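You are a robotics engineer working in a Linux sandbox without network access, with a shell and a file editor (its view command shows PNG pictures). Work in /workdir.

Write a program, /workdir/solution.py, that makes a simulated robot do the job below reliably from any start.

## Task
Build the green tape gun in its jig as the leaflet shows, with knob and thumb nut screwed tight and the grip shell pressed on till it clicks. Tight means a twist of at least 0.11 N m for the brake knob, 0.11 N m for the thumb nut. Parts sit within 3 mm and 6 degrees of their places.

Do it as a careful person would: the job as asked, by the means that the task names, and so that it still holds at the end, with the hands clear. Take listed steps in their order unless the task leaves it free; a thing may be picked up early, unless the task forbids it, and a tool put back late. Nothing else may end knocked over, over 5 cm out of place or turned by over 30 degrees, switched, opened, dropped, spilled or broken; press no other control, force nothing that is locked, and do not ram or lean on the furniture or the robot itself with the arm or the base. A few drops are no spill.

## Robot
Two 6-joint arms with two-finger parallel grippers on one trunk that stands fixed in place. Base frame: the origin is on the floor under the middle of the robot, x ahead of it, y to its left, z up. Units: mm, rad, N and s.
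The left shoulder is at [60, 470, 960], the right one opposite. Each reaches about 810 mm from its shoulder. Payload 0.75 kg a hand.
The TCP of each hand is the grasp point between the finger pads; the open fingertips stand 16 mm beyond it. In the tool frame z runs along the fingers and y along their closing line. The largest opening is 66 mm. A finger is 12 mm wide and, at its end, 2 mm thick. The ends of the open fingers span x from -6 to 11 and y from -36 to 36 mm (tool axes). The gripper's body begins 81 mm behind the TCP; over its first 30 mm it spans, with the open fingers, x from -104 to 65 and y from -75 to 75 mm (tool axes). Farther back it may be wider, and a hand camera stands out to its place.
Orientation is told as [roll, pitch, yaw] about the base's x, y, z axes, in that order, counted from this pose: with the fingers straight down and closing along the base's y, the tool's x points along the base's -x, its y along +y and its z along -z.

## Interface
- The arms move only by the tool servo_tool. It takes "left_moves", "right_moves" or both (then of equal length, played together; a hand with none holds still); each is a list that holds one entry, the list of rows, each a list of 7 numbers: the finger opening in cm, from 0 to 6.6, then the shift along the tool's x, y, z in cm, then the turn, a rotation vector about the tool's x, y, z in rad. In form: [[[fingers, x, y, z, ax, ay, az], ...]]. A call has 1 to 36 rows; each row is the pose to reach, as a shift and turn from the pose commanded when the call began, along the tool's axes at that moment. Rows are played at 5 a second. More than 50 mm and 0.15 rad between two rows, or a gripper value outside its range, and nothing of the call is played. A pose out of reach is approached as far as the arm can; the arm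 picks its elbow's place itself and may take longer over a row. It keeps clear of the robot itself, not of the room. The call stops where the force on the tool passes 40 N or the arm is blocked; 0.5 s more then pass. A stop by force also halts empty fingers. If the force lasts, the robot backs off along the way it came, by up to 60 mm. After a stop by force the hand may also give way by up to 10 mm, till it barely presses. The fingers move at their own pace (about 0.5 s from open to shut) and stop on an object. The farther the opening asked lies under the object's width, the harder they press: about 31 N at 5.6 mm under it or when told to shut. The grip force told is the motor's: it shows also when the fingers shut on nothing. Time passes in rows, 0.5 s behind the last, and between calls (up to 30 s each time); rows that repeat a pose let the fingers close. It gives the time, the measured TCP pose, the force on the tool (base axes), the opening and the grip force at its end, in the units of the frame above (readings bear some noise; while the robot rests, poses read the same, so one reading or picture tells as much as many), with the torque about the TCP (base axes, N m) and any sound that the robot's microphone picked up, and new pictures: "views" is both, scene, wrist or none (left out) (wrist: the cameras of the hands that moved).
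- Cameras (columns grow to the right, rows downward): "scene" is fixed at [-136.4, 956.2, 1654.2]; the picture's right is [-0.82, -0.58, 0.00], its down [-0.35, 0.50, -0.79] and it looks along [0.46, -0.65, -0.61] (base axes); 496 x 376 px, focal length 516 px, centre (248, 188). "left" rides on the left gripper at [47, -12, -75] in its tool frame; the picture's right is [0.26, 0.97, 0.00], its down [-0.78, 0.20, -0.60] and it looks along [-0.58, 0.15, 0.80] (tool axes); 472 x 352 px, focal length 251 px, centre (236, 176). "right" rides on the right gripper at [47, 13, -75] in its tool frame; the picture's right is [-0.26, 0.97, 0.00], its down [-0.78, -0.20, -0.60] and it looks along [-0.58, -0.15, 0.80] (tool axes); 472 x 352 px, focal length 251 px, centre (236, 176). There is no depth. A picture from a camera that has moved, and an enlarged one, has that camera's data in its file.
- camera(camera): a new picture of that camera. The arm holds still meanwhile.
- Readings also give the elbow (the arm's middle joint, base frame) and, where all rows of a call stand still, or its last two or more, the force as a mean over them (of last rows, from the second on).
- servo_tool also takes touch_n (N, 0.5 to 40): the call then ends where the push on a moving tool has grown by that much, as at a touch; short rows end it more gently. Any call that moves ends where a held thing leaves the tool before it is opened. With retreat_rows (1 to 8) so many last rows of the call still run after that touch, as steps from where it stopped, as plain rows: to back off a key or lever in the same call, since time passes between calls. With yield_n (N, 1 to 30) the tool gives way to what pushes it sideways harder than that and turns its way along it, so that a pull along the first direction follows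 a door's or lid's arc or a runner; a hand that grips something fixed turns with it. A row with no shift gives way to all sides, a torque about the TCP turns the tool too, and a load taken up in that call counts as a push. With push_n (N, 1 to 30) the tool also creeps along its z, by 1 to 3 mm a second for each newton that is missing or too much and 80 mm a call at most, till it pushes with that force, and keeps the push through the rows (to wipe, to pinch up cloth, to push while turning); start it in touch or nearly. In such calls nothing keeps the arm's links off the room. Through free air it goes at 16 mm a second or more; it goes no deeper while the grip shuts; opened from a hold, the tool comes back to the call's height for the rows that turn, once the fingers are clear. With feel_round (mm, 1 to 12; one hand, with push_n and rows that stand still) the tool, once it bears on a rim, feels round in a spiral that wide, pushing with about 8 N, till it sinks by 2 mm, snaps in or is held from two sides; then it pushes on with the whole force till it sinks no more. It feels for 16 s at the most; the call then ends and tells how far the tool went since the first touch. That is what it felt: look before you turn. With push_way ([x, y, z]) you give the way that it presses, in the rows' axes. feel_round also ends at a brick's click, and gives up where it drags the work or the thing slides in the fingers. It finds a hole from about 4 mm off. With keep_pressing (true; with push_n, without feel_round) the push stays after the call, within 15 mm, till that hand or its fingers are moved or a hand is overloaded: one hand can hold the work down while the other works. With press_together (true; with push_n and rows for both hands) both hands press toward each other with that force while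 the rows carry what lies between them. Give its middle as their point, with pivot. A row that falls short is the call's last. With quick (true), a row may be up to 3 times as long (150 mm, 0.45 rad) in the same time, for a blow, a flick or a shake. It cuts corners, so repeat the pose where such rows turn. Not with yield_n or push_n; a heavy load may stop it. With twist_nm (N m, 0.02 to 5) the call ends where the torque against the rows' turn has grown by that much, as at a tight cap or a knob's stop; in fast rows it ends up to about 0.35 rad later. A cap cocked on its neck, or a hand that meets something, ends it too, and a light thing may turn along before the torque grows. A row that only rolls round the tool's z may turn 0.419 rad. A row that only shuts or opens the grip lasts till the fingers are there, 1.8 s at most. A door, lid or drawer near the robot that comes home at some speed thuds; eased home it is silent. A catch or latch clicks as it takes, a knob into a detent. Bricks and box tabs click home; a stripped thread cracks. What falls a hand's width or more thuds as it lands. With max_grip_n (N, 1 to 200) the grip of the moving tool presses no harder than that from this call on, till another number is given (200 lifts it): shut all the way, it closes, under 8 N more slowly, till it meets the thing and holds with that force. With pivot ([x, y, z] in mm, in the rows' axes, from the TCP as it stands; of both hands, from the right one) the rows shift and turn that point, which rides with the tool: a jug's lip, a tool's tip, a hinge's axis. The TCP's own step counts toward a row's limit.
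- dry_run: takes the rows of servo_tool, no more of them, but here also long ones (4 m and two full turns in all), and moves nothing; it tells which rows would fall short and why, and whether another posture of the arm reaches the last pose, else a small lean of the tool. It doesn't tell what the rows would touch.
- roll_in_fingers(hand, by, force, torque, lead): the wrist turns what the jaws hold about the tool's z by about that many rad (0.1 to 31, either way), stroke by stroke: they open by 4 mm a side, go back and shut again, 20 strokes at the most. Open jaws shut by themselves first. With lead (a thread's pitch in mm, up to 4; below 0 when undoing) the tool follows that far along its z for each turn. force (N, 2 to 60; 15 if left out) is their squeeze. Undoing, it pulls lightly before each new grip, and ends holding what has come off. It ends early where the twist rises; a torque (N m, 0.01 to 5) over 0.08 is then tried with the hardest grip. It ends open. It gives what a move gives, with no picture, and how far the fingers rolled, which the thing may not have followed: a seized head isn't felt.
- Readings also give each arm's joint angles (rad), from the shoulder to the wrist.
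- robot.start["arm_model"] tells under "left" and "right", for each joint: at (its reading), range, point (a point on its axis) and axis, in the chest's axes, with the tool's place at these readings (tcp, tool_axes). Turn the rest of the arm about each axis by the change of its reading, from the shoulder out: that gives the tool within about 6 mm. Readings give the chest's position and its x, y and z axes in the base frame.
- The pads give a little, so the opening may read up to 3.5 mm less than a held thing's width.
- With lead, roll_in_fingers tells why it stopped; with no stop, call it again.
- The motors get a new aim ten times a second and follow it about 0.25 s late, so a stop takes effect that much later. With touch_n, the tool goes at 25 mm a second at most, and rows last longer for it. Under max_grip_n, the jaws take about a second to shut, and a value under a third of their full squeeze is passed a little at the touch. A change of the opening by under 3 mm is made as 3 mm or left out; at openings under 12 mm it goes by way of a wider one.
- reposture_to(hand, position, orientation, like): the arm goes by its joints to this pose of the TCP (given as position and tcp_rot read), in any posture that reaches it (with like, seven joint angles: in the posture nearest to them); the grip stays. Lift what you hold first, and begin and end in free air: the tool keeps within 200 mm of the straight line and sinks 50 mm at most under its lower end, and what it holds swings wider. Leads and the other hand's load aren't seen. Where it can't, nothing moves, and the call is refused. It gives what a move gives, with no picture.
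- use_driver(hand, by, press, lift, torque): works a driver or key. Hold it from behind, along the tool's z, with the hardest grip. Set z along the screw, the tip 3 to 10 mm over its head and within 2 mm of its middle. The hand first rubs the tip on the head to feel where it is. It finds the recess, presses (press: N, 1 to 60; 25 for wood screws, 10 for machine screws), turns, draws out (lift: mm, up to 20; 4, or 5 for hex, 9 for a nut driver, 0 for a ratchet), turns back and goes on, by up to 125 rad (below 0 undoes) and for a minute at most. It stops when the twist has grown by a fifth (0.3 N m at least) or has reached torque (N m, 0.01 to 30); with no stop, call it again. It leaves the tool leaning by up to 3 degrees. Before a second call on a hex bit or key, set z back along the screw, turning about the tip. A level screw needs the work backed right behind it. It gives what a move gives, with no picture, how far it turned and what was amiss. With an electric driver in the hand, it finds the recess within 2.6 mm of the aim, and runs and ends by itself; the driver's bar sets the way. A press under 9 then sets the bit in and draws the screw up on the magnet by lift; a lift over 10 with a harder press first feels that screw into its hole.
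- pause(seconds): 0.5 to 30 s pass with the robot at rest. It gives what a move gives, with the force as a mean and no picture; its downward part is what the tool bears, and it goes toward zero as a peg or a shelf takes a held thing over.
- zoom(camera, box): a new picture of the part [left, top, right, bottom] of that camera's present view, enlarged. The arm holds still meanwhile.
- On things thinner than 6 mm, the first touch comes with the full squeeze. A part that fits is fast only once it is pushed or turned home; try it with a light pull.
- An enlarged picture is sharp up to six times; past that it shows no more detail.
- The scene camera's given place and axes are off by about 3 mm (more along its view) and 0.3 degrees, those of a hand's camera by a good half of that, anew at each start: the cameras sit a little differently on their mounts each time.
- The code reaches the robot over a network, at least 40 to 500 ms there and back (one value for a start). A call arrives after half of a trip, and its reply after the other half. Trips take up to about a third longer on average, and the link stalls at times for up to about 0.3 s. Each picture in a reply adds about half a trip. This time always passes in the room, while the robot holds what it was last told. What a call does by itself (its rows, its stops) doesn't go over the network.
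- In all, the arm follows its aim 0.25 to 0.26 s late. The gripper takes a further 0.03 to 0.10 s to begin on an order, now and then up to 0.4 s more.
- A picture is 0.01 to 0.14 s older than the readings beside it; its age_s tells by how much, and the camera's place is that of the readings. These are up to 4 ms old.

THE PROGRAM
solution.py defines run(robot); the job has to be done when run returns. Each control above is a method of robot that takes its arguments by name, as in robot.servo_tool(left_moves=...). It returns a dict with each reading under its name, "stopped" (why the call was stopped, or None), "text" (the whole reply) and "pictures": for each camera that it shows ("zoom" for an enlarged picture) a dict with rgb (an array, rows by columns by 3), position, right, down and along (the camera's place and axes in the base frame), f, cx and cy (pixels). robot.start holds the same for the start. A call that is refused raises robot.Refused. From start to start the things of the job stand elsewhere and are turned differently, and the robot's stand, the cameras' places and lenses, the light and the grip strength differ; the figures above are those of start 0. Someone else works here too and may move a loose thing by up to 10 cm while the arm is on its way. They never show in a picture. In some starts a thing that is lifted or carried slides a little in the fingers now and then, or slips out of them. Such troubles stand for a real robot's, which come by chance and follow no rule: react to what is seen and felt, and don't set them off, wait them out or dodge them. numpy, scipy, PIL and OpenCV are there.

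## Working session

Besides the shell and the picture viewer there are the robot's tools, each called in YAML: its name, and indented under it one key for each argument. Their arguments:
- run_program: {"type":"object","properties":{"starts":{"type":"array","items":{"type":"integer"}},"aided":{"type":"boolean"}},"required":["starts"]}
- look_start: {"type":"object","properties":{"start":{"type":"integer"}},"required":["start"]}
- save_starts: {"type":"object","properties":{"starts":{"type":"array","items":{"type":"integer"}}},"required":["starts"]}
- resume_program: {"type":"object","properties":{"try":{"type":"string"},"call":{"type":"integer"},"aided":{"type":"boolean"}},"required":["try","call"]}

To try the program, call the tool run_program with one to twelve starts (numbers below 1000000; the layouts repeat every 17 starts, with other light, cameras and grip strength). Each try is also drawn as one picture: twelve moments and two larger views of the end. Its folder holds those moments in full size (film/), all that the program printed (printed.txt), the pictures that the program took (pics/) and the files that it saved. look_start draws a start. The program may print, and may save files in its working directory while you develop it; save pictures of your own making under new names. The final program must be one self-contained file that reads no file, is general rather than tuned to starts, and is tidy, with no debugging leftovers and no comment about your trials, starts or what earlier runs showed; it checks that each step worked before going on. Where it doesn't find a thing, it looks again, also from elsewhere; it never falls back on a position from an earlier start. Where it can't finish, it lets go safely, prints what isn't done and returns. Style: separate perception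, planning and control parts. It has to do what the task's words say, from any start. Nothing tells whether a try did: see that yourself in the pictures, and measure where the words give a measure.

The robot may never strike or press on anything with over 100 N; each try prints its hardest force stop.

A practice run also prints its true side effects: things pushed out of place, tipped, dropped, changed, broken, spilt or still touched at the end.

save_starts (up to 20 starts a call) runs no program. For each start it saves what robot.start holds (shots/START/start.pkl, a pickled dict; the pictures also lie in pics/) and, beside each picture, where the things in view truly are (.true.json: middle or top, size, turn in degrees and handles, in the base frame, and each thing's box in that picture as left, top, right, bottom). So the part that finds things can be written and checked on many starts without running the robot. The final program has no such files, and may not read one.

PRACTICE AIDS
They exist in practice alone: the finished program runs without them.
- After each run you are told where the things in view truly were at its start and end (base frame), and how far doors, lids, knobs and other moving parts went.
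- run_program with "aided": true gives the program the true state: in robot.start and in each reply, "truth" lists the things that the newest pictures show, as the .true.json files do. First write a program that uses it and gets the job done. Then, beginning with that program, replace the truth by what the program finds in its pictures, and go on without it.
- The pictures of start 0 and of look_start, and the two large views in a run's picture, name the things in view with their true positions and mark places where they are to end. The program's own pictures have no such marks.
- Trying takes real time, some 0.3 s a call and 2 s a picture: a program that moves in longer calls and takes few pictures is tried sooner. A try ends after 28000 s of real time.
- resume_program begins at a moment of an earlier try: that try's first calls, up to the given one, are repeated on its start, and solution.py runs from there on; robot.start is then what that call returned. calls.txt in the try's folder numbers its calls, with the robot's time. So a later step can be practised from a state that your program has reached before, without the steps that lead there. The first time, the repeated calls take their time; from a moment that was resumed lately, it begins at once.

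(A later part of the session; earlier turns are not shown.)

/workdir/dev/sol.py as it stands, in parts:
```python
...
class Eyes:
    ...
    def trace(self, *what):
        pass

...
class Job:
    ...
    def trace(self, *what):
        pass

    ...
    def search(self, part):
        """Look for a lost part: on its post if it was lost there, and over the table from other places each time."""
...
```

```bash
cd /workdir && for s in 31 48 65 22; do echo == $s; grep -v "found\|checkpoint\|unregistered\|far " runs/036_start$s/trace.txt | cut -c1-170 | head -$([ $s = 31 ] && echo 62 || echo 20); done
```

```text
== 31
[31 82s] seen shell v1 sup 0.78 sc 5.0 [ 146.2 -337.2   -1.1] tilt 36 ([145, -338, 1], 33, -102) n2
[35 96s] seen shell v2 sup 0.74 sc 3.9 [ 149.5 -333.2   -2.4] tilt 148 ([145, -338, 1], 33, -102) n2
[38 100s] seen shell v3 sup 0.72 sc 3.6 [ 150.5 -332.1   -3.3] tilt 148 ([145, -338, 1], 33, -102) n2
[41 115s] at grasp shell right [-1.1 -0.2 -0.2] 15.7 0
[43 117s] shut shell 14.2 15.679705
[46 119s] held shell v4 sup 0.49 sc 0.4 [ 148.1 -328.1   34.9] tilt 41 ([145, -338, 39], 50, -108) n2 in [-17.4   2.8  61.9] w 13.9
[48 119s] held shell v5 sup 0.47 sc -0.1 [ 149.1 -328.8   35.5] tilt 41 ([145, -338, 39], 50, -108) n2 in [-17.4   2.8  61.9] w 13.9
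[48 119s] move shell right
[56 147s] seen shell v6 sup 0.29 sc -1.8 [ -76.1 -260.9   55.4] tilt 89 ([-71, -268, 56], 90, -134) n2
[62 160s] seen shell v7 sup 0.69 sc 4.5 [ -71.1 -266.9   56.8] tilt 90 ([-71, -268, 56], 90, -134) n4
[67 187s] seen shell v8 sup 0.75 sc 6.4 [ -69.8 -266.3   55.1] tilt 90 ([-71, -268, 56], 90, -134) n2
[69 191s] at grasp shell right [-0.1  0.  -0.3] 3.1 0.9
[71 193s] shut shell 32.8 33
[73 195s] held shell v9 sup 0.78 sc 6.7 [ -68.8 -265.7   97.8] tilt 90 ([-69, -266, 98], 90, -97) n1 in [21.8 -0.1 38.8] w 32.8
[73 195s] move shell right seat
[80 214s] held shell v10 sup 0.73 sc 7.8 [ 41.8 -73.9  46.7] tilt 8 ([41, -74, 46], 10, -90) n3 in [21.4  0.9 37.3] w 32.8
[80 214s] line up shell [-1.2  0.9 -1.6] 1.5
[82 218s] lower shell 0 [1.6 1.2 5.5] [-5.3 -2.7  4.4]
[84 223s] lower shell 3 [-1.8 -2.5  3.4] [-4.4 -0.5  2.8]
[86 228s] lower shell 3 [ 2.1 -0.3  2.5] [-9.9 -4.6  5.7]
[87 229s] lower shell 5 [ 2.6 -0.5  2.1] [5.8 3.4 8.7]
[91 230s] held shell v11 sup 0.72 sc 7.2 [ 43.  -73.8  40.9] tilt 6 ([42, -74, 41], 6, -91) n3 in [21.5  1.  36.8] w 32.5
[92 234s] lower shell 0 [ 1.  -0.9  4.1] [3.7 1.8 0. ]
[94 239s] lower shell 3 [-1.1 -1.9  3.2] [-4.1 -1.2  3.8]
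[96 244s] lower shell 3 [2.3 0.1 3.1] [-6.8 -4.1  4.7]
[98 248s] lower shell 5 [-0.4 -2.1  2.8] [-4.6 -1.   4.6]
[100 253s] lower shell 7 [ 1.4 -0.6  2.1] [-10.   -6.5  12.5]
[104 254s] held shell v12 sup 0.71 sc 6.7 [ 42.5 -74.   40.1] tilt 4 ([42, -74, 40], 5, -92) n3 in [23.2  1.1 35.3] w 32.5
!! shell: it did not go onto its post
[105 257s] move shell right seat
[112 270s] held shell v13 sup 0.73 sc 7.6 [ 38.4 -74.1  41. ] tilt 6 ([38, -74, 41], 8, -90) n3 in [24.7  1.1 34.4] w 32.5
[112 270s] line up shell [2.6 0.1 4.2] 1.2
[119 278s] held shell v14 sup 0.73 sc 7.7 [ 40.5 -74.2  44.4] tilt 7 ([40, -74, 44], 9, -90) n3 in [24.5  1.1 33.6] w 32.5
[119 278s] line up shell [0.  0.4 0.7] 0.3
[121 281s] lower shell 0 [0.5 1.4 5.6] [-6.7 -4.4  6.2]
[123 286s] lower shell 3 [-3.9 -0.7  5.6] [-6.9 -3.1  5.5]
[125 291s] lower shell 3 [0.2 2.1 4.6] [-9.1 -6.3  6.4]
[127 296s] lower shell 5 [-2.5 -1.2  4.9] [-2.6 -0.6  7.5]
[129 301s] lower shell 7 [0.3 0.5 2.8] [-5.6 -3.1  8.9]
[130 303s] lower shell 9 [-0.1 -0.4  2.5] [ 8.9  4.5 13.9]
[134 304s] held shell v15 sup 0.71 sc 6.6 [ 41.2 -74.8  40.4] tilt 4 ([40, -75, 40], 6, -91) n3 in [24.6  1.1 33.7] w 32.5
!! shell: it did not go onto its post
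[135 307s] move shell right seat
[142 319s] held shell v16 sup 0.72 sc 6.6 [ 41.  -72.9  42.5] tilt 6 ([40, -73, 42], 8, -90) n3 in [25.9  1.1 32.3] w 32.5
[142 319s] line up shell [-0.4 -1.5  2.6] 1.0
[145 326s] lower shell 0 [0.1 1.2 3.4] [-7.4 -4.4  5.1]
[147 330s] lower shell 3 [-2.5 -0.3  2.7] [-4.5 -3.   2.9]
[149 335s] lower shell 3 [0.3 1.4 2.2] [-8.8 -4.3  4.9]
[150 337s] lower shell 5 [0.1 0.4 1. ] [6.6 4.2 6.2]
[154 338s] held shell v17 sup 0.73 sc 6.2 [ 44.7 -72.2  47.2] tilt 8 ([44, -73, 47], 9, -91) n3 in [25.8  1.  32.1] w 32.5
!! shell: it did not go onto its post
!! LEFT ['shell'] calls 155 cpu 116
== 48
[31 92s] seen shell v1 sup 0.79 sc 5.1 [ 146.6 -336.2   -2.8] tilt 36 ([145, -338, 1], 33, -102) n2
[35 107s] seen shell v2 sup 0.60 sc 1.5 [ 145.3 -334.7   -3.5] tilt 35 ([145, -338, 1], 33, -102) n2
[37 121s] at grasp shell right [-0.2  0.1  0.6] 31.2 0
[39 124s] shut shell 14.3 14.296457
[42 126s] held shell v3 sup 0.50 sc -0.0 [ 144.2 -329.6   30.9] tilt 34 ([145, -341, 35], 47, -107) n2 in [-17.4   4.   60.2] w 14.3
[44 126s] held shell v4 sup 0.67 sc 0.9 [ 142.9 -332.4   38.4] tilt 45 ([145, -341, 36], 47, -107) n2 in [-17.4   4.   60.2] w 14.3
[44 126s] move shell right
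[52 160s] seen shell v5 sup 0.67 sc 2.5 [-116.9 -255.2   50. ] tilt 84 ([-116, -221, 16], 90, 90) n2
[56 178s] seen shell v6 sup 0.79 sc 3.6 [-119.1 -257.9   47.1] tilt 95 ([-116, -221, 16], 90, 90) n2
[59 183s] seen shell v7 sup 0.78 sc 3.2 [-118.5 -261.    55.4] tilt 90 ([-116, -221, 16], 90, 90) n2
[62 188s] seen shell v8 sup 0.71 sc 2.5 [-120.9 -262.4   58.2] tilt 81 ([-116, -221, 16], 90, 90) n2
[65 200s] seen shell v9 sup 0.78 sc 5.8 [-116.4 -219.5   14.9] tilt 90 ([-116, -221, 16], 90, 90) n2
[68 210s] seen shell v10 sup 0.83 sc 4.2 [-116.3 -221.3   16.1] tilt 90 ([-116, -221, 16], 90, 90) n2
[70 215s] at grasp shell right [ 1.1 -0.   1.3] 1.8 1.0
[72 218s] shut shell 13.9 14.2
[74 220s] held shell v11 sup 0.86 sc 2.4 [-117.4 -219.7   55.1] tilt 91 ([-117, -221, 56], 89, 90) n1 in [ 3.5 -1.1 14.9] w 13.9
!! LEFT ['shell'] calls 74 cpu 118
== 65
[31 82s] seen shell v1 sup 0.81 sc 5.1 [ 146.4 -336.1   -2.6] tilt 36 ([145, -338, 1], 33, -102) n2
[35 97s] seen shell v2 sup 0.70 sc 2.5 [ 147.4 -331.9   -1.2] tilt 35 ([145, -338, 1], 33, -102) n2
[38 111s] at grasp shell right [ 0.3 -0.  -0.4] 26.6 0
[40 114s] shut shell 15.5 14.312098
[43 116s] held shell v3 sup 0.82 sc 2.5 [ 148.7 -334.8   35.8] tilt 43 ([145, -339, 38], 43, -106) n2 in [-17.2   0.1  60.2] w 14.4
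[43 116s] move shell right
[51 142s] seen shell v4 sup 0.85 sc 6.1 [ -47.9 -273.7   18.7] tilt 91 ([-48, -273, 16], 90, -39) n2
[55 156s] seen shell v5 sup 0.84 sc 4.4 [ -49.3 -271.8   17.1] tilt 90 ([-48, -273, 16], 90, -39) n2
[62 168s] at grasp shell right [-0.  -0.  -1.1] 1.9 1.0
[64 170s] shut shell 14.1 14.2
[66 172s] held shell v6 sup 0.79 sc 2.0 [ -46.5 -271.7   58.5] tilt 89 ([-47, -272, 58], 90, -39) n1 in [ 3.2 -0.1 17.3] w 14.1
[66 172s] move shell right
[73 192s] seen shell v7 sup 0.82 sc 3.9 [ -99.1 -261.7   14.8] tilt 91 ([-99, -260, 16], 90, -90) n2
[77 204s] seen shell v8 sup 0.82 sc 3.2 [ -98.7 -256.9   14. ] tilt 91 ([-99, -260, 16], 90, -90) n2
[80 208s] seen shell v9 sup 0.82 sc 3.0 [ -98.2 -257.9   14.1] tilt 92 ([-99, -260, 16], 90, -90) n2
[88 222s] at grasp shell right [ 0.1  0.8 -0.9] 1.8 1.0
[90 224s] shut shell 14.1 14.2
[92 226s] held shell v10 sup 0.74 sc 2.5 [ -94.7 -247.8   56. ] tilt 97 ([-95, -259, 61], 88, -90) n1 in [ 2.4 -0.8 16.9] w 14.1
[92 226s] move shell right
[99 244s] seen shell v11 sup 0.84 sc 3.0 [-113.8 -269.2   14. ] tilt 90 ([-114, -273, 16], 90, -90) n2
== 22
[31 82s] seen shell v1 sup 0.81 sc 4.6 [ 142.3 -292.7    2.7] tilt 28 ([141, -292, 3], 26, -84) n2
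[35 121s] seen shell v2 sup 0.86 sc 0.8 [ 141.4 -292.5    2.6] tilt 27 ([141, -292, 3], 26, -84) n2
[42 135s] nudged shell [array([-69.3, -40. ,   0. ])] True [  58.8 -286.2    9.3] [ 5.6  1.5 -3. ]
[48 141s] seen shell v3 sup 0.73 sc 6.4 [ 150.8 -289.8   -7.4] tilt 5 ([149, -290, -7], 0, -93) n2
[51 178s] seen shell v4 sup 0.74 sc 9.0 [ 150.9 -289.7   -7. ] tilt 4 ([149, -290, -7], 0, -93) n2
[60 200s] nudged shell [array([   0., -150.,    0.]), array([-70.,   0.,   0.])] True [  84.2 -476.     4.4] [ 5.5 -0.6  3.1]
[66 206s] seen shell v5 sup 0.73 sc 9.7 [  87.5 -439.4   -5.6] tilt 4 ([86, -439, -7], 0, -95) n2
[69 223s] seen shell v6 sup 0.79 sc 8.4 [  87.3 -439.7   -6.8] tilt 1 ([86, -439, -7], 0, -95) n2
[71 227s] at grasp shell right [-0.2  0.8  0.8] 2.2 0.0
[73 229s] shut shell 32.2 33
[75 231s] held shell v7 sup 0.80 sc 7.3 [  87.5 -434.4   33. ] tilt 5 ([84, -439, 30], 0, -94) n1 in [ 2.9  0.1 14.6] w 32.2
[75 231s] move shell right seat
[82 247s] held shell v8 sup 0.68 sc 5.6 [ 41.8 -75.9  43.3] tilt 2 ([41, -76, 43], 6, -90) n3 in [ 2.2  0.3 14.8] w 32.2
[82 247s] line up shell [-0.3  2.7  1.8] 2.2
[86 251s] held shell v9 sup 0.69 sc 5.5 [ 42.6 -72.4  48.9] tilt 3 ([41, -72, 49], 5, -89) n3 in [ 2.2  0.5 15.2] w 32.2
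[86 251s] line up shell [-1.3 -0.9 -3.8] 3.3
[90 254s] held shell v10 sup 0.66 sc 5.3 [ 41.5 -73.9  44.7] tilt 2 ([40, -74, 45], 1, -90) n3 in [ 2.3  0.8 15. ] w 32.2
[90 254s] line up shell [0.4 0.7 0.4] 1.8
[94 263s] lower shell 0 [0.6 0.3 3.6] [-3.1 -0.9  3.8]
[96 268s] lower shell 3 [-1.3 -1.1  3.1] [-4.  -1.5  1.5]
```

```bash
cd /workdir && python3 - <<'E'
import glob,re
for f in sorted(glob.glob('runs/0[23]*/trace.txt')):
    L=open(f).read().split('\n'); out=[]; on=False
    for l in L:
        if 'move shell' in l and 'seat' in l: on=True; out.append('\n   '+l.split()[4])
        if not on: continue
        if 'held shell' in l:
            m=re.search(r'\[\s*([-\d.]+)\s+([-\d.]+)\s+([-\d.]+)\s*\] tilt (\d+) \(\[(.*?)\], (\d+), (-?\d+)\).* in \[(.*?)\]',l)
            if m: last=m
            if m and pl: out.append(f'=>({m[5].replace(" ","")} t{m[6]} y{m[7]})'); 
            pl=False
        elif 'lower shell' in l:
            if not pl and out[-1].startswith('\n'): out.append('in['+' '.join(last[8].split())+f'] t{last[6]}')
            pl=True; out.append(l.split()[4])
        elif 'did not go' in l: out.append('FAIL'); on=False
        elif 'seen shell' in l: out.append('SEEN'+re.search(r'\(\[.*\)',l)[0].replace(' ','')); on=False
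        else: pl=False
    if out and int(f[5:8])>=26: print(f[5:-10],' '.join(out))
E
```

```text
026_start52 
   right in[2.3 0.7 13.8] t3 0 3 6 9 =>(39,-73,39 t2 y-92) 0 3 6 9 SEEN([41,-72,37],0,-90)
026_start56 
   right in[8.4 -0.6 11.2] t3 0 3 6 9 =>(39,-74,37 t0 y-91) 0 3 6 9 SEEN([41,-74,37],0,-91)
026_start59 
   right in[-28.4 0.4 44.4] t1 0 =>(40,-74,37 t0 y-90) 0 SEEN([41,-73,37],0,-90)
027_start58 
   right in[0.5 0.9 22.3] t1 0 =>(41,-73,37 t1 y-89) 0 SEEN([41,-73,37],0,-90)
027_start62 
   right in[14.7 0.5 24.4] t3 0 =>(40,-73,37 t1 y-90) 0 SEEN([40,-72,37],0,-90)
027_start64 
   right in[6.4 -0.9 15.7] t2 0 3 =>(42,-73,37 t1 y-90) 0 SEEN([42,-73,37],0,-90)
027_start78 
   right in[30.8 1. 47.] t0 0 =>(41,-74,37 t1 y-90) 0 SEEN([41,-73,37],0,-90)
028_start63 
   right in[-8.8 -1.2 24.7] t2 0 =>(40,-73,37 t0 y-90) 0 SEEN([40,-73,37],0,-91)
028_start65 
   right SEEN([-103,-257,7],0,90) 
   right 
   right in[14.9 0.7 22.9] t7 0 3 6 9 =>(44,-71,45 t6 y-91) FAIL 
   right in[15.2 0.9 22.4] t8 0 3 6 9 =>(41,-74,41 t6 y-92) FAIL 
   right in[0.5 0.6 13.8] t9 0 3 6 9 =>(40,-74,43 t6 y-92) FAIL 
   right in[1. 0.4 13.1] t12 0 3 6 9 =>(39,-73,41 t9 y-92) FAIL 
   right in[0.8 0.4 13.2] t11 0 3 6 9 =>(39,-74,41 t8 y-92) SEEN([41,-73,37],0,-90)
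028_start66 
   right in[16.4 0.5 23.5] t2 0 =>(41,-74,37 t1 y-90) 0 SEEN([42,-74,37],0,-90)
032_start65 
   right
033_start65 
   right in[29.2 0.3 44.6] t2 0 3 =>(40,-72,39 t1 y-90) 0 =>(41,-72,37 t0 y-90) 0 =>(39,-73,37 t1 y-91) 0 =>(38,-74,37 t1 y-91) 0 3 =>(39,-74,37 t1 y-91) 0 =>(39,-74,37 t1 y-92) 0 3 3 =>(40,-74,39 t3 y-93) 0 =>(41,-73,37 t1 y-91) 0 =>(40,-73,37 t1 y-91) 0 3 3 0 3 3 =>(39,-74,39 t3 y-92) FAIL
034_start68 
   right in[-28.3 1. 40.] t2 0 3 3 =>(41,-73,39 t2 y-90) 0 3 3 =>(41,-73,38 t1 y-90) FAIL 
   right in[-29. 1.3 38.2] t2 0 =>(41,-73,38 t1 y-91) 0 SEEN([41,-73,37],0,-90)
034_start70 
   right in[14.3 0.8 25.3] t2 0 3 3 5 =>(40,-74,38 t3 y-90) 0 3 =>(40,-73,38 t1 y-91) 0 SEEN([40,-73,37],0,-90)
034_start71 
   right in[18.8 1.3 12.5] t3 0 3 3 5 7 9 =>(39,-75,39 t4 y-90) FAIL 
   right in[18.8 0.9 11.7] t1 0 =>(40,-74,37 t1 y-91) 0 SEEN([40,-74,37],0,-91)
034_start72 
   right in[2.4 0.4 13.6] t3 0 3 =>(42,-74,38 t2 y-90) 0 3 3 5 =>(40,-74,37 t0 y-91) 0 SEEN([40,-74,37],0,-91)
034_start74 
   right in[31.3 -1.2 30.8] t8 0 3 =>(38,-75,41 t9 y-90) FAIL 
   right in[32.6 -0.4 30.5] t2 0 3 =>(42,-73,38 t2 y-90) 0 SEEN([42,-73,37],0,-90)
034_start77 
   right in[14. 0.7 25.8] t2 0 =>(42,-74,38 t1 y-89) 0 SEEN([42,-74,37],0,-90)
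034_start82 
   right in[-21.1 -0.6 41.7] t1 0 3 3 =>(40,-73,37 t1 y-90) 0 SEEN([40,-73,37],0,-91)
034_start84 
   right in[0.6 0.5 15.5] t4 0 =>(42,-74,40 t5 y-90) 0 3 3 5 =>(41,-74,39 t2 y-91) FAIL 
   right in[0.9 0.3 14.5] t5 0 3 3 5 7 =>(41,-74,38 t3 y-91) 0 3 3 5 7 9 SEEN([40,-74,37],0,-90)
036_start103 
   right in[14.5 0.9 25.6] t0 0 =>(41,-73,37 t1 y-90) 0
036_start18 
   right in[15.4 0.7 23.7] t1 0 =>(40,-73,37 t1 y-90) 0 SEEN([41,-73,37],0,-90)
036_start22 
   right in[2.3 0.8 15.] t1 0 3 3 =>(41,-72,38 t2 y-90) 0 SEEN([41,-72,37],0,-91)
036_start31 
   right in[21.4 0.9 37.3] t10 0 3 3 5 =>(42,-74,41 t6 y-91) 0 3 3 5 7 =>(42,-74,40 t5 y-92) FAIL 
   right in[24.5 1.1 33.6] t9 0 3 3 5 7 9 =>(40,-75,40 t6 y-91) FAIL 
   right in[25.9 1.1 32.3] t8 0 3 3 5 =>(44,-73,47 t9 y-91) FAIL
036_start69 
   right in[-5.6 -0.8 24.5] t1 0 =>(41,-73,37 t1 y-90) 0 SEEN([41,-73,37],0,-90)
```

```bash
cd /workdir && sed -n 226,232p runs/034_start70/trace.txt | cut -c1-420; grep -h "^   <" runs/03[46]*/trace.txt | sed 's/<[0-9]* //' | sed 's/[0-9.]\+/N/g' | cut -c1-150 | sort | uniq -c | sort -rn | head -20; grep -n "def sweep" -B2 -A12 src/30_fit.py; grep -n "def edge_evidence" -A16 src/35_search.py; grep -n "def colour_evidence" -A16 src/35_search.py; cat dev/harness.py
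```

```text
[517 1076s] held nut v54 sup 0.48 sc 3.5 [-32.   25.6  73.8] tilt 4 ([-33, 25, 74], 0, -10) n4 in [ 4.2  0.  13.5] w 23.0
   <519 servo_tool> right hand out of reach, approached as far as the arm can: row 12 (row 12: the arm would meet the other arm; short by 6.0 mm and 0.017 rad)
   <520 reposture_to> stopped (left hand): the arm was blocked (forearm on the other arm); the commanded pose is now the measured one
   <521 servo_tool> right hand out of reach, approached as far as the arm can: row 5 (row 5: the arm would meet the other arm; short by 10.0 mm and 0.017 rad)
!! nut: the arm was stopped (it could not keep to its way)
[521 1093s] move nut left seat
[531 1114s] held nut v55 sup 0.67 sc 3.7 [-32.3  24.8  90.4] tilt 1 ([-32, 24, 90], 0, 19) n4 in [ 4.2  0.  13.5] w 23.0
     11    servo_tool> heard: snap
      3    servo_tool> stopped in row N (right hand): the held thing left the tool; the commanded pose is now the measured one
      2    servo_tool> right hand out of reach, approached as far as the arm can: row N (row N: the arm would meet the other arm; short by N mm and N rad)
      1    servo_tool> left hand out of reach, approached as far as the arm can: row N (row N: the arm can't take that pose from this posture; short by N mm a
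      1    reposture_to> stopped (left hand): the arm was blocked (forearm on the other arm); the commanded pose is now the measured one
127-        return self.fields[colour]
128-
129:    def sweep(self, image, points, centres):
130-        """The image's values at the points, shifted by each of the centres (camera's frame)."""
131-        x, y, z = np.float32(centres).T[:, :, None] + np.float32(points).T[:, None]
132-        z = np.float32(self.f) / np.maximum(z, 1)
133-        return cv2.remap(image, x * z + np.float32(self.middle[0]), y * z + np.float32(self.middle[1]), cv2.INTER_LINEAR)
134-
135-    def edge_normals(self, points, tangents):
136-        """Pixels and doubled normals of edge points given in the camera's frame."""
137-        pixels = self.project(points)
138-        dx, dy = np.moveaxis(unit(self.project(points + 0.1 * tangents) - pixels), -1, 0)
139-        return pixels, np.stack([dy * dy - dx * dx, -2 * dx * dy], -1)
140-
141-    def relative(self, body):
99:def edge_evidence(shot, mesh, turn, centres, blur=1.6):
100-    """Length of matching edges (mm) for the turned mesh with its centre at each place."""
101-    view = inverse(shot.camera.pose)
102-    centres, turn = apply(view, centres), view[:3, :3] @ turn
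103-    middle = centres.mean(0)
104-    facing = mesh.edges_facing(mesh.centre - middle @ turn)
105-    ids = thinned(facing, 100)
106-    points = (mesh.points[ids] - mesh.centre) @ turn.T
107-    normals = shot.edge_normals(points + middle, mesh.tangents[ids] @ turn.T)[1]
108-    values = shot.sweep(shot.edge_field(blur), points, centres)
109-    return values.reshape(len(centres), -1) @ np.float32(normals).ravel() * len(facing) * mesh.spacing / len(ids)
110-
111-
112-def colour_evidence(shot, part, turn, centres):
113-    """Area of matching colour, over the part's radius so that it weighs like edges do."""
114-    view = inverse(shot.camera.pose)
115-    centres, turn = apply(view, centres), view[:3, :3] @ turn
112:def colour_evidence(shot, part, turn, centres):
113-    """Area of matching colour, over the part's radius so that it weighs like edges do."""
114-    view = inverse(shot.camera.pose)
115-    centres, turn = apply(view, centres), view[:3, :3] @ turn
116-    shares = -part.patch_normals @ (unit(centres.mean(0)) @ turn)
117-    facing = np.flatnonzero(shares > 0.1)
118-    if not len(facing):
119-        return np.zeros(len(centres))
120-    ids = thinned(facing, 60)
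121-    odds = shot.sweep(shot.colour_odds(part.colour), (part.patches[ids] - part.mesh.centre) @ turn.T, centres)
122-    return odds @ shares[ids] * part.patch_area * len(facing) / len(ids) / part.mesh.radius
123-
124-
125-def resting_turns(part):
126-    """Rotations in which a part may lie: on any face, level or propped up."""
127-    if part.round:
128-        ups = [rot_y(-tilt)[:, 2] for tilt in np.arange(0, 91 if len(part.twins) > 1 else 181, 15)]
"""development wrapper: counts calls, keeps the truth, logs sounds and stops"""
class Logged:
    def __init__(s,robot):
        s._r=robot; s.start=robot.start; s.Refused=robot.Refused; s.log=[]; s.truth={}; s.last=robot.start; s._note(robot.start)
    def _note(s,r):
        for t in r.get('truth',[]) or []: s.truth[t['name']]=t
    def __getattr__(s,name):
        f=getattr(s._r,name)
        def g(**k):
            s.log.append(None); r=f(**k); s._note(r)
            if 'left_position' in r:
                s.last=r; odd=[l[:160] for l in r['text'].split('\n') if 'joints allow' not in l and 'stops so far' not in l and not l.startswith(('left_','right_','chest','clock')) and 'torque grew' not in l and l.strip()]
                if odd: print(f'   <{len(s.log)} {name}>',*odd,file=open('trace.txt','a'),flush=True)
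            return r
        return g
```

```bash
cd /workdir && grep -n "guide" runs/034_start72/trace.txt | cut -c1-200 | head -8; for s in 66; do grep -n "guide" runs/028_start$s/trace.txt | cut -c1-200 | head -24; done; cat src/40_calibration.py; sed -n 125,300p src/35_search.py
```

```text
10:[28 47s] found guide [161.3  93.9  -0.2]
154:== checkpoint guide call 291 cpu 91 ([555.0, -50.0], -90.0)
155:!! guide: no hand can take it as it seems to lie
156:[320 762s] found guide [ -61.1 -224.7   24.8]
157:[323 779s] seen guide v24 sup 0.66 sc 5.5 [ -59.6 -225.7   24.7] tilt 1 ([-60, -225, 26], 0, -90) n2
158:[326 785s] at grasp guide right [ 0.2 -0.6 -0.4] 1.5 0.0
159:[328 787s] shut guide 13.1 14
160:[331 789s] held guide v25 sup 0.73 sc 3.5 [ -58.8 -226.    66.9] tilt 1 ([-60, -225, 67], 1, -90) n2 in [10.5 -0.4 23.1] w 13.1
10:[28 57s] found guide [ 154.  -135.6    8.1]
156:== checkpoint guide call 309 cpu 94 ([555.0, -50.0], -90.0)
158:[314 863s] seen guide v25 sup 0.81 sc 3.5 [ 151.9 -135.6    6.4] tilt 64 ([156, -136, 7], 63, 30) n2
159:[318 872s] at grasp guide right [0.3 0.4 0.2] 3.4 0.0
160:[320 875s] shut guide 12.7 14
162:[323 878s] held guide v26 sup 0.67 sc 1.2 [ 153.6 -138.    40.8] tilt 63 ([154, -139, 43], 63, 25) n2 in [15.4  1.3  3.9] w 12.7
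163:[323 878s] move guide right hand over
165:[328 898s] offered guide v27 sup 0.81 sc 5.3 [-103.4   -8.   194.9] tilt 132 ([-102, -9, 191], 135, 98) n2 in [14.2  0.   7.1] w 12.7
166:[330 903s] at grasp guide left [0.3 1.4 0.1]
167:[332 906s] shut guide 13.2 14
169:[338 910s] held guide v28 sup 0.72 sc 4.0 [-101.5   -7.4  191.5] tilt 132 ([-102, -9, 192], 134, 98) n4 in [14.  -0.4 18.4] w 13.2
170:[339 917s] move guide left seat
171:[347 934s] held guide v29 sup 0.76 sc 3.8 [-16.7  -8.1  90.8] tilt 176 ([-17, -8, 90], 177, 106) n4 in [14.  -0.1 18.9] w 13.0
172:[347 934s] line up guide [1.  1.3 1.4] 4.0
173:[354 943s] held guide v30 sup 0.77 sc 3.4 [-15.9  -5.3  93.6] tilt 180 ([-16, -5, 93], 179, 106) n4 in [12.9 -0.1 20.6] w 13.0
174:[354 943s] line up guide [-0.1  0.5 -1.3] 0.4
175:[359 956s] lower guide 0 [-0.2  0.8 -0. ] [-0.6 -0.3  1.8]
176:[363 956s] held guide v31 sup 0.74 sc 3.0 [-16.4  -4.3  80.7] tilt 180 ([-16, -4, 80], 179, 106) n4 in [13.1 -0.1 20.4] w 13.0
177:[364 961s] lower guide 0 [-0.1  0.6  0.6] [ 0.2 -0.6  1.1]
178:[365 963s] lower guide 0 [-0.5  0.7  0.9] [ 0.7 -1.4  1.6]
179:[366 965s] lower guide 0 [-0.7  0.4  0.4] [-0.6  0.   1.6]
180:[367 966s] lower guide 0 [-0.7  0.7  1.4] [ 0.1 -0.2  1.5]
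181:[368 968s] lower guide 0 [-0.8  0.5  0.6] [-3.6  2.9  3.5]
182:[369 970s] lower guide 0 [-1.   0.6  0.8] [-5.1  4.   2.3]
SIDES = ("left", "right")


def opposite(side):
    return SIDES[1 - SIDES.index(side)]


class Calibration:
    """Where the hands truly are, learnt from what their cameras see of the work.

    The unknowns are the base's place and, for each arm, the joints' zeros,
    their bending under load and the place of the TCP.
    """

    ARM_SPREAD = np.r_[np.radians([1, 1, 1, 2, 2, 2]), np.radians([0, 1.5, 2, 6, 6, 0]), 1.5, 1.5, 1.5]
    SPREAD = np.r_[30, 30, 10, np.radians([0.3, 0.3, 3]), ARM_SPREAD, ARM_SPREAD]
    SCATTER = np.linalg.inv(certainty(1.0, 0.25))

    def __init__(self, start):
        self.linkages = {side: Linkage(side, start) for side in SIDES}
        self.mounts = {side: Placed(CAMERA_MOUNTS[side], certainty(1.5, 0.25)) for side in SIDES}
        self.anchor(rigid(None, [530.0, 0.0, BOARD_TOP]))

    def anchor(self, board):
        """Start afresh from a rough pose of the board in the base frame."""
        self.board = board
        self.values = np.zeros(len(self.SPREAD))
        self.covariance = np.eye(len(self.SPREAD))
        self.loosen(0, 0)

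    def loosen(self, mm, degrees):
        """Keep what has been learnt, but allow for the board having slid and turned by about so much."""
        loose = [0, 1, 5]
        self.covariance[loose, loose] += (np.array([mm, mm, np.radians(degrees)]) / self.SPREAD[loose]) ** 2
        self.belief, self.sightings = (self.values, np.linalg.inv(self.covariance)), []

    def _unpack(self, side, values):
        values = (self.values if values is None else values) * self.SPREAD
        own = values[6:].reshape(2, -1)[SIDES.index(side)]
        return inverse(nudged(self.board, values[:6])), own[:6], own[6:12], rigid(None, own[12:])

    @property
    def base(self):
        return self._unpack(SIDES[0], None)[0]

    def tool(self, side, joints, values=None):
        base, zeros, bending, tip = self._unpack(side, values)
        linkage = self.linkages[side]
        return base @ linkage.forward(joints + zeros + bending * linkage.loads(joints)) @ tip

    def joints(self, side, poses, near=None):
        """The readings at which the hand truly has these poses."""
        base, zeros, bending, tip = self._unpack(side, None)
        linkage = self.linkages[side]
        joints = linkage.solve(inverse(base) @ poses @ inverse(tip), near) - zeros
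        return joints - bending * linkage.loads(joints)

    def _slopes(self, side, joints):
        """Camera poses at the readings, and their twists by each unknown."""
        poses = np.array([self.tool(side, joints, self.values + step) @ self.mounts[side].pose
                          for step in np.r_[np.zeros((1, len(self.values))), 1e-3 * np.eye(len(self.values))]])
        turn = poses[1:, ..., :3, :3] @ np.swapaxes(poses[0, ..., :3, :3], -1, -2)
        twists = np.concatenate([poses[1:, ..., :3, 3] - poses[0, ..., :3, 3], turn[..., [2, 0, 1], [1, 2, 0]]], -1)
        return poses[0], np.moveaxis(twists, 0, -1) / 1e-3

    def camera(self, side, joints):
        pose, slopes = self._slopes(side, joints)
        return Placed(pose, np.linalg.inv(slopes @ self.covariance @ slopes.T + 2 * self.SCATTER))

    def learn(self, side, joints, camera):
        """Take in a camera whose pose was fitted to the work."""
        seen = np.linalg.inv(camera.spread) - camera.prior + certainty(100, 30)
        pose = nudged(camera.pose, np.linalg.solve(seen, camera.prior @ difference(camera.pose, camera.expected)))
        self.sightings.append((side, joints, pose, np.linalg.inv(np.linalg.inv(seen) + self.SCATTER)))
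        for _ in range(3 if len(self.sightings) < 12 else 1):
            self._solve()

    def _solve(self):
        normal = self.belief[1].copy()
        pull = normal @ (self.belief[0] - self.values)
        for side in SIDES:
            own = [s[1:] for s in self.sightings if s[0] == side]
            if not own:
                continue
            poses, slopes = self._slopes(side, np.array([s[0] for s in own]))
            for (_, seen, weight), pose, slope in zip(own, poses, slopes):
                miss = difference(seen, pose)
                expected = np.linalg.inv(np.linalg.inv(weight) + slope @ self.covariance @ slope.T)
                weight = weight / (1 + miss @ expected @ miss / 25)
                normal += slope.T @ weight @ slope
                pull = pull + slope.T @ weight @ miss
        self.covariance = np.linalg.inv(normal)
        self.values = self.values + self.covariance @ pull


def resting_turns(part):
    """Rotations in which a part may lie: on any face, level or propped up."""
    if part.round:
        ups = [rot_y(-tilt)[:, 2] for tilt in np.arange(0, 91 if len(part.twins) > 1 else 181, 15)]
    else:
        broad = np.eye(3)[np.ptp(part.mesh.corners, axis=0).argmin()]
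        ups = [rotation_between(UP, broad) @ rot_z(turn) @ rot_y(tilt) @ UP
               for tilt, step in ((16, 60), (31, 45)) for turn in range(0, 360, step)]
        for up in np.r_[np.eye(3), -np.eye(3)]:
            if not any(np.allclose(twin[:3, :3] @ up, other) for twin in part.twins for other in ups):
                ups.append(up)
    step = min(30.0, np.degrees(12.0 / part.mesh.radius))
    return [rot_z(yaw) @ rotation_between(up, UP) for up in ups
            for yaw in ([0] if part.round and abs(up[2]) > 0.99 else np.arange(0, 360, step))]


def best_views(shots, point, count):
    """Near shots that see the point, from directions as different as can be."""
    left = [s for s in shots if s.inside(s.pixels(point), 8) and apply(inverse(s.camera.pose), point)[2] > 40]
    chosen = []
    while left and len(chosen) < count:
        def worth(shot):
            sight = shot.camera.pose[:3, 3] - point
            apart = min([angle_between(sight, s.camera.pose[:3, 3] - point) for s in chosen] + [25])
            around = shot.inside(shot.pixels(point + level(circle(25, sides=8), 0))).mean()
            return (5 + apart) * around ** 2 * np.sqrt(shot.f) / np.linalg.norm(sight)
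        chosen.append(max(left, key=worth))
        left.remove(chosen[-1])
    return chosen


def likely_places(part, shots, others, count):
    """Places over the table where a patch of the part's colour and size shows best."""
    explained = np.zeros((len(PLAN_X), len(PLAN_Y)), np.uint8)
    alike = [COLOUR_NAMES.index(name) for group in ALIKE if part.colour in group for name in group]
    for other in others:
        faces = np.isin(other.mesh.colours, alike) | (other.name == "leaflet")
        for corners in plan_cells(apply(other.pose, other.mesh.corners))[other.mesh.triangles[faces]]:
            cv2.fillConvexPoly(explained, corners, 1)
    explained = cv2.dilate(explained, disc(3)) > 0
    images = [np.maximum(shot.colour_odds(part.colour), -0.5) for shot in shots]
    width = np.sort(np.ptp(part.mesh.corners, axis=0))[1] / PLAN_STEP
    levels = np.arange(TABLE_TOP + 7, part.height + 10, max(10.0, part.height / 4))
    layers = []
    for z in levels:
        odds = plan_vote(shots, images, z)
        around = cv2.GaussianBlur(np.maximum(odds, 0), (0, 0), 1.2 * part.mesh.radius / PLAN_STEP)
        layers.append(cv2.GaussianBlur(np.where(explained, np.minimum(odds, -0.2), odds), (0, 0), width / 3) - 1.3 * around)
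    odds, places = np.max(layers, 0), []
    odds[PLAN_X > 230] = odds[:, np.abs(PLAN_Y) > 530] = -1
    while len(places) < count and odds.max() > -0.05:
        i, j = np.unravel_index(odds.argmax(), odds.shape)
        places.append(np.array([PLAN_X[i], PLAN_Y[j], levels[np.argmax([layer[i, j] for layer in layers])]]))
        cv2.circle(odds, (int(j), int(i)), int((part.mesh.radius + 10) / PLAN_STEP), -1.0, -1)
    return places


def appraise(part, body, shots, others):
    """How much speaks for the part being there, and the share of its edges that are found."""
    traces = [Trace(shot, body, others, 3, 150) for shot in shots]
    total = 0.0
    for shot, trace in zip(shots, traces):
        if not len(trace.ids):
            continue
        scale = np.linalg.norm(shot.relative(body)[:3, 3]) / shot.f
        low, high = trace.pixels.min(0) - 6 / scale, trace.pixels.max(0) + 6 / scale
        pixels = grid(*np.linspace(low, high, 26).T)
        _, owner, colour = cast(shot, shot.rays(pixels), [body] + shot.blockers + list(others))
        odds = shot.sample(shot.colour_odds(part.colour), pixels)
        own = (owner == 0) & (colour == COLOUR_NAMES.index(part.colour))
        beside = (owner != 0) & (colour != COLOUR_NAMES.index(part.colour))
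        matching = odds[own].sum() - 0.4 * np.maximum(odds[beside], 0).sum()
        total += matching * np.prod(high - low) / len(pixels) * scale ** 2 / part.mesh.radius
        total += 3 * (trace.support - 0.55).sum() * trace.spacing * scale
    return total, support_of(traces)


def levelled(part, pose, limit):
    """The pose laid level, if it is within so many degrees of that; else None."""
    face = np.abs(pose[2, :3]).argmax()
    lying = part.round and face != 2
    up = pose[:3, :3] @ (pose[2, :3] * [1, 1, 0] if lying else np.eye(3)[face] * pose[2, face])
    turn = rotation_between(up, UP) @ pose[:3, :3]
    return rigid(turn, apply(pose, part.mesh.centre) - turn @ part.mesh.centre) if angle_between(up, UP) < limit else None


def settle_on(part, body, shots, others, reach=6):
    """Fit a loose part; of two poses that match alike, the level one is kept."""
    fit(shots, [body], others, reach, 150)
    results = [(*appraise(part, body, shots, others), body)]
    pose = levelled(part, body.pose, 20)
    if pose is not None:
        flat = Placed(pose, certainty(4, [0.2, 0.2, 10]), part.mesh, part.name)
        fit(shots, [flat], others, 4, 150)
        score, support = appraise(part, flat, shots, others)
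        results.append((score + 0.03 * abs(score), support, flat))
    score, support, body = max(results, key=lambda result: result[0])
    return score + 0.04 * abs(score) * body.pose[2, 2] * (len(part.twins) == 1), support, body


def rank_turns(part, shots, trials, blur):
    """For each (turn, centres), the best centre; sorted by evidence, level poses favoured."""
    ranked = []
    for turn, centres in trials:
        scores = sum(colour_evidence(shot, part, turn, centres) + blur * edge_evidence(shot, part.mesh, turn, centres, blur)
                     for shot in shots)
        ranked.append((scores.max() + 0.1 * abs(scores.max()) * is_level(turn), turn, centres[scores.argmax()]))
    return sorted(ranked, key=lambda entry: -entry[0])


def is_level(turn):
    return np.abs(turn[2]).max() > 0.99


def search_near(part, shots, place, others, span, turns):
    """The best pose for a part lying within span of the place: (score, support, body)."""
    mesh = part.mesh
    steps = np.linspace(-span, span, 2 * int(span / max(4.5, mesh.radius / 10)) + 1)
    floor = grid(place[0] + steps, place[1] + steps, [TABLE_TOP, 0])
    ranked = rank_turns(part, shots[:3], [(turn, floor - UP * ((mesh.corners - mesh.centre) @ turn[2]).min())
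                                          for turn in turns], 3.0)
    cube = grid(*[np.linspace(-1, 1, 5)] * 3) * [5, 5, 8]
    ranked = rank_turns(part, shots, [(turn, centre + cube) for _, turn, centre in ranked[:4 + len(turns) // 12]], 1.6)
    bodies = [Placed(rigid(turn, centre - turn @ mesh.centre), certainty(5, 10), mesh, part.name)
              for _, turn, centre in ranked[:2]]
    return max((settle_on(part, body, shots, others) for body in bodies), key=lambda entry: entry[0])


def search_fully(part, shots, place, others, span):
    """Like search_near, in every resting turn and either way up."""
    results = [search_near(part, shots, place, others, span, resting_turns(part))]
    centre = apply(results[0][2].pose, part.mesh.centre)
    if not is_level(results[0][2].pose[:3, :3]):
        results.append(search_near(part, shots, centre, others, 14, [t for t in resting_turns(part) if is_level(t)]))
    best = max(results, key=lambda entry: entry[0])
    results += [settle_on(part, body, shots, others, 4) for body in look_alikes(part, best[2])]
    return max(results, key=lambda entry: entry[0])


def look_alikes(part, body):
    """The same body end over end, where that makes a difference."""
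    middle = rigid(None, part.mesh.centre)
    turns = [] if len(part.twins) > 1 else [rot_x(180)] if part.round else [rot_x(180), rot_y(180), rot_z(180)]
    return [Placed(body.pose @ middle @ rigid(turn) @ inverse(middle), certainty(3, 8), part.mesh, part.name)
            for turn in turns]


def find_part(part, shots, others):
    """Look for a part all over the table; None if nothing matches well."""
    level_turns = [turn for turn in resting_turns(part) if is_level(turn)]
    span, glances = 8 + 0.3 * part.mesh.radius, []
    for place in likely_places(part, shots, others, 3 if part.mesh.radius > 45 else 6):
        views = best_views(shots, place, 4)
        if views:
            score, _, body = search_near(part, views, place, others, span, level_turns)
            glances.append((score / (len(views) + 0.7), place, views))
    glances.sort(key=lambda entry: -entry[0])
    results = []
    for glance, place, views in glances[:2]:
        if not results or glance > 0.6 * results[0][0]:
            score, support, body = search_fully(part, views, place, others, span)
            results.append((score / (len(views) + 0.7), support, body))
    _, support, body = max(results, key=lambda entry: entry[0], default=(0, 0, None))
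    return body if support > 0.5 else None


def fit_mount(mount, views):
    """Fit a camera's place on its hand to the fingers in (picture, opening) pairs."""
    pairs = [(Shot(picture, mount), Placed(np.eye(4), None, Mesh(finger_solids(opening)))) for picture, opening in views]
    shifts = grid(*[np.arange(-6, 6.1, 1.0)] * 3)
    scores = sum(edge_evidence(shot, body.mesh, np.eye(3), body.mesh.centre - shifts) for shot, body in pairs)
    mount.pose = shifted(mount.pose, shifts[scores.argmax()])
    for reach in (5, 3):
        adjust([Trace(shot, body, [], reach) for shot, body in pairs], np.geomspace(reach / 2, 0.8, 5))
```

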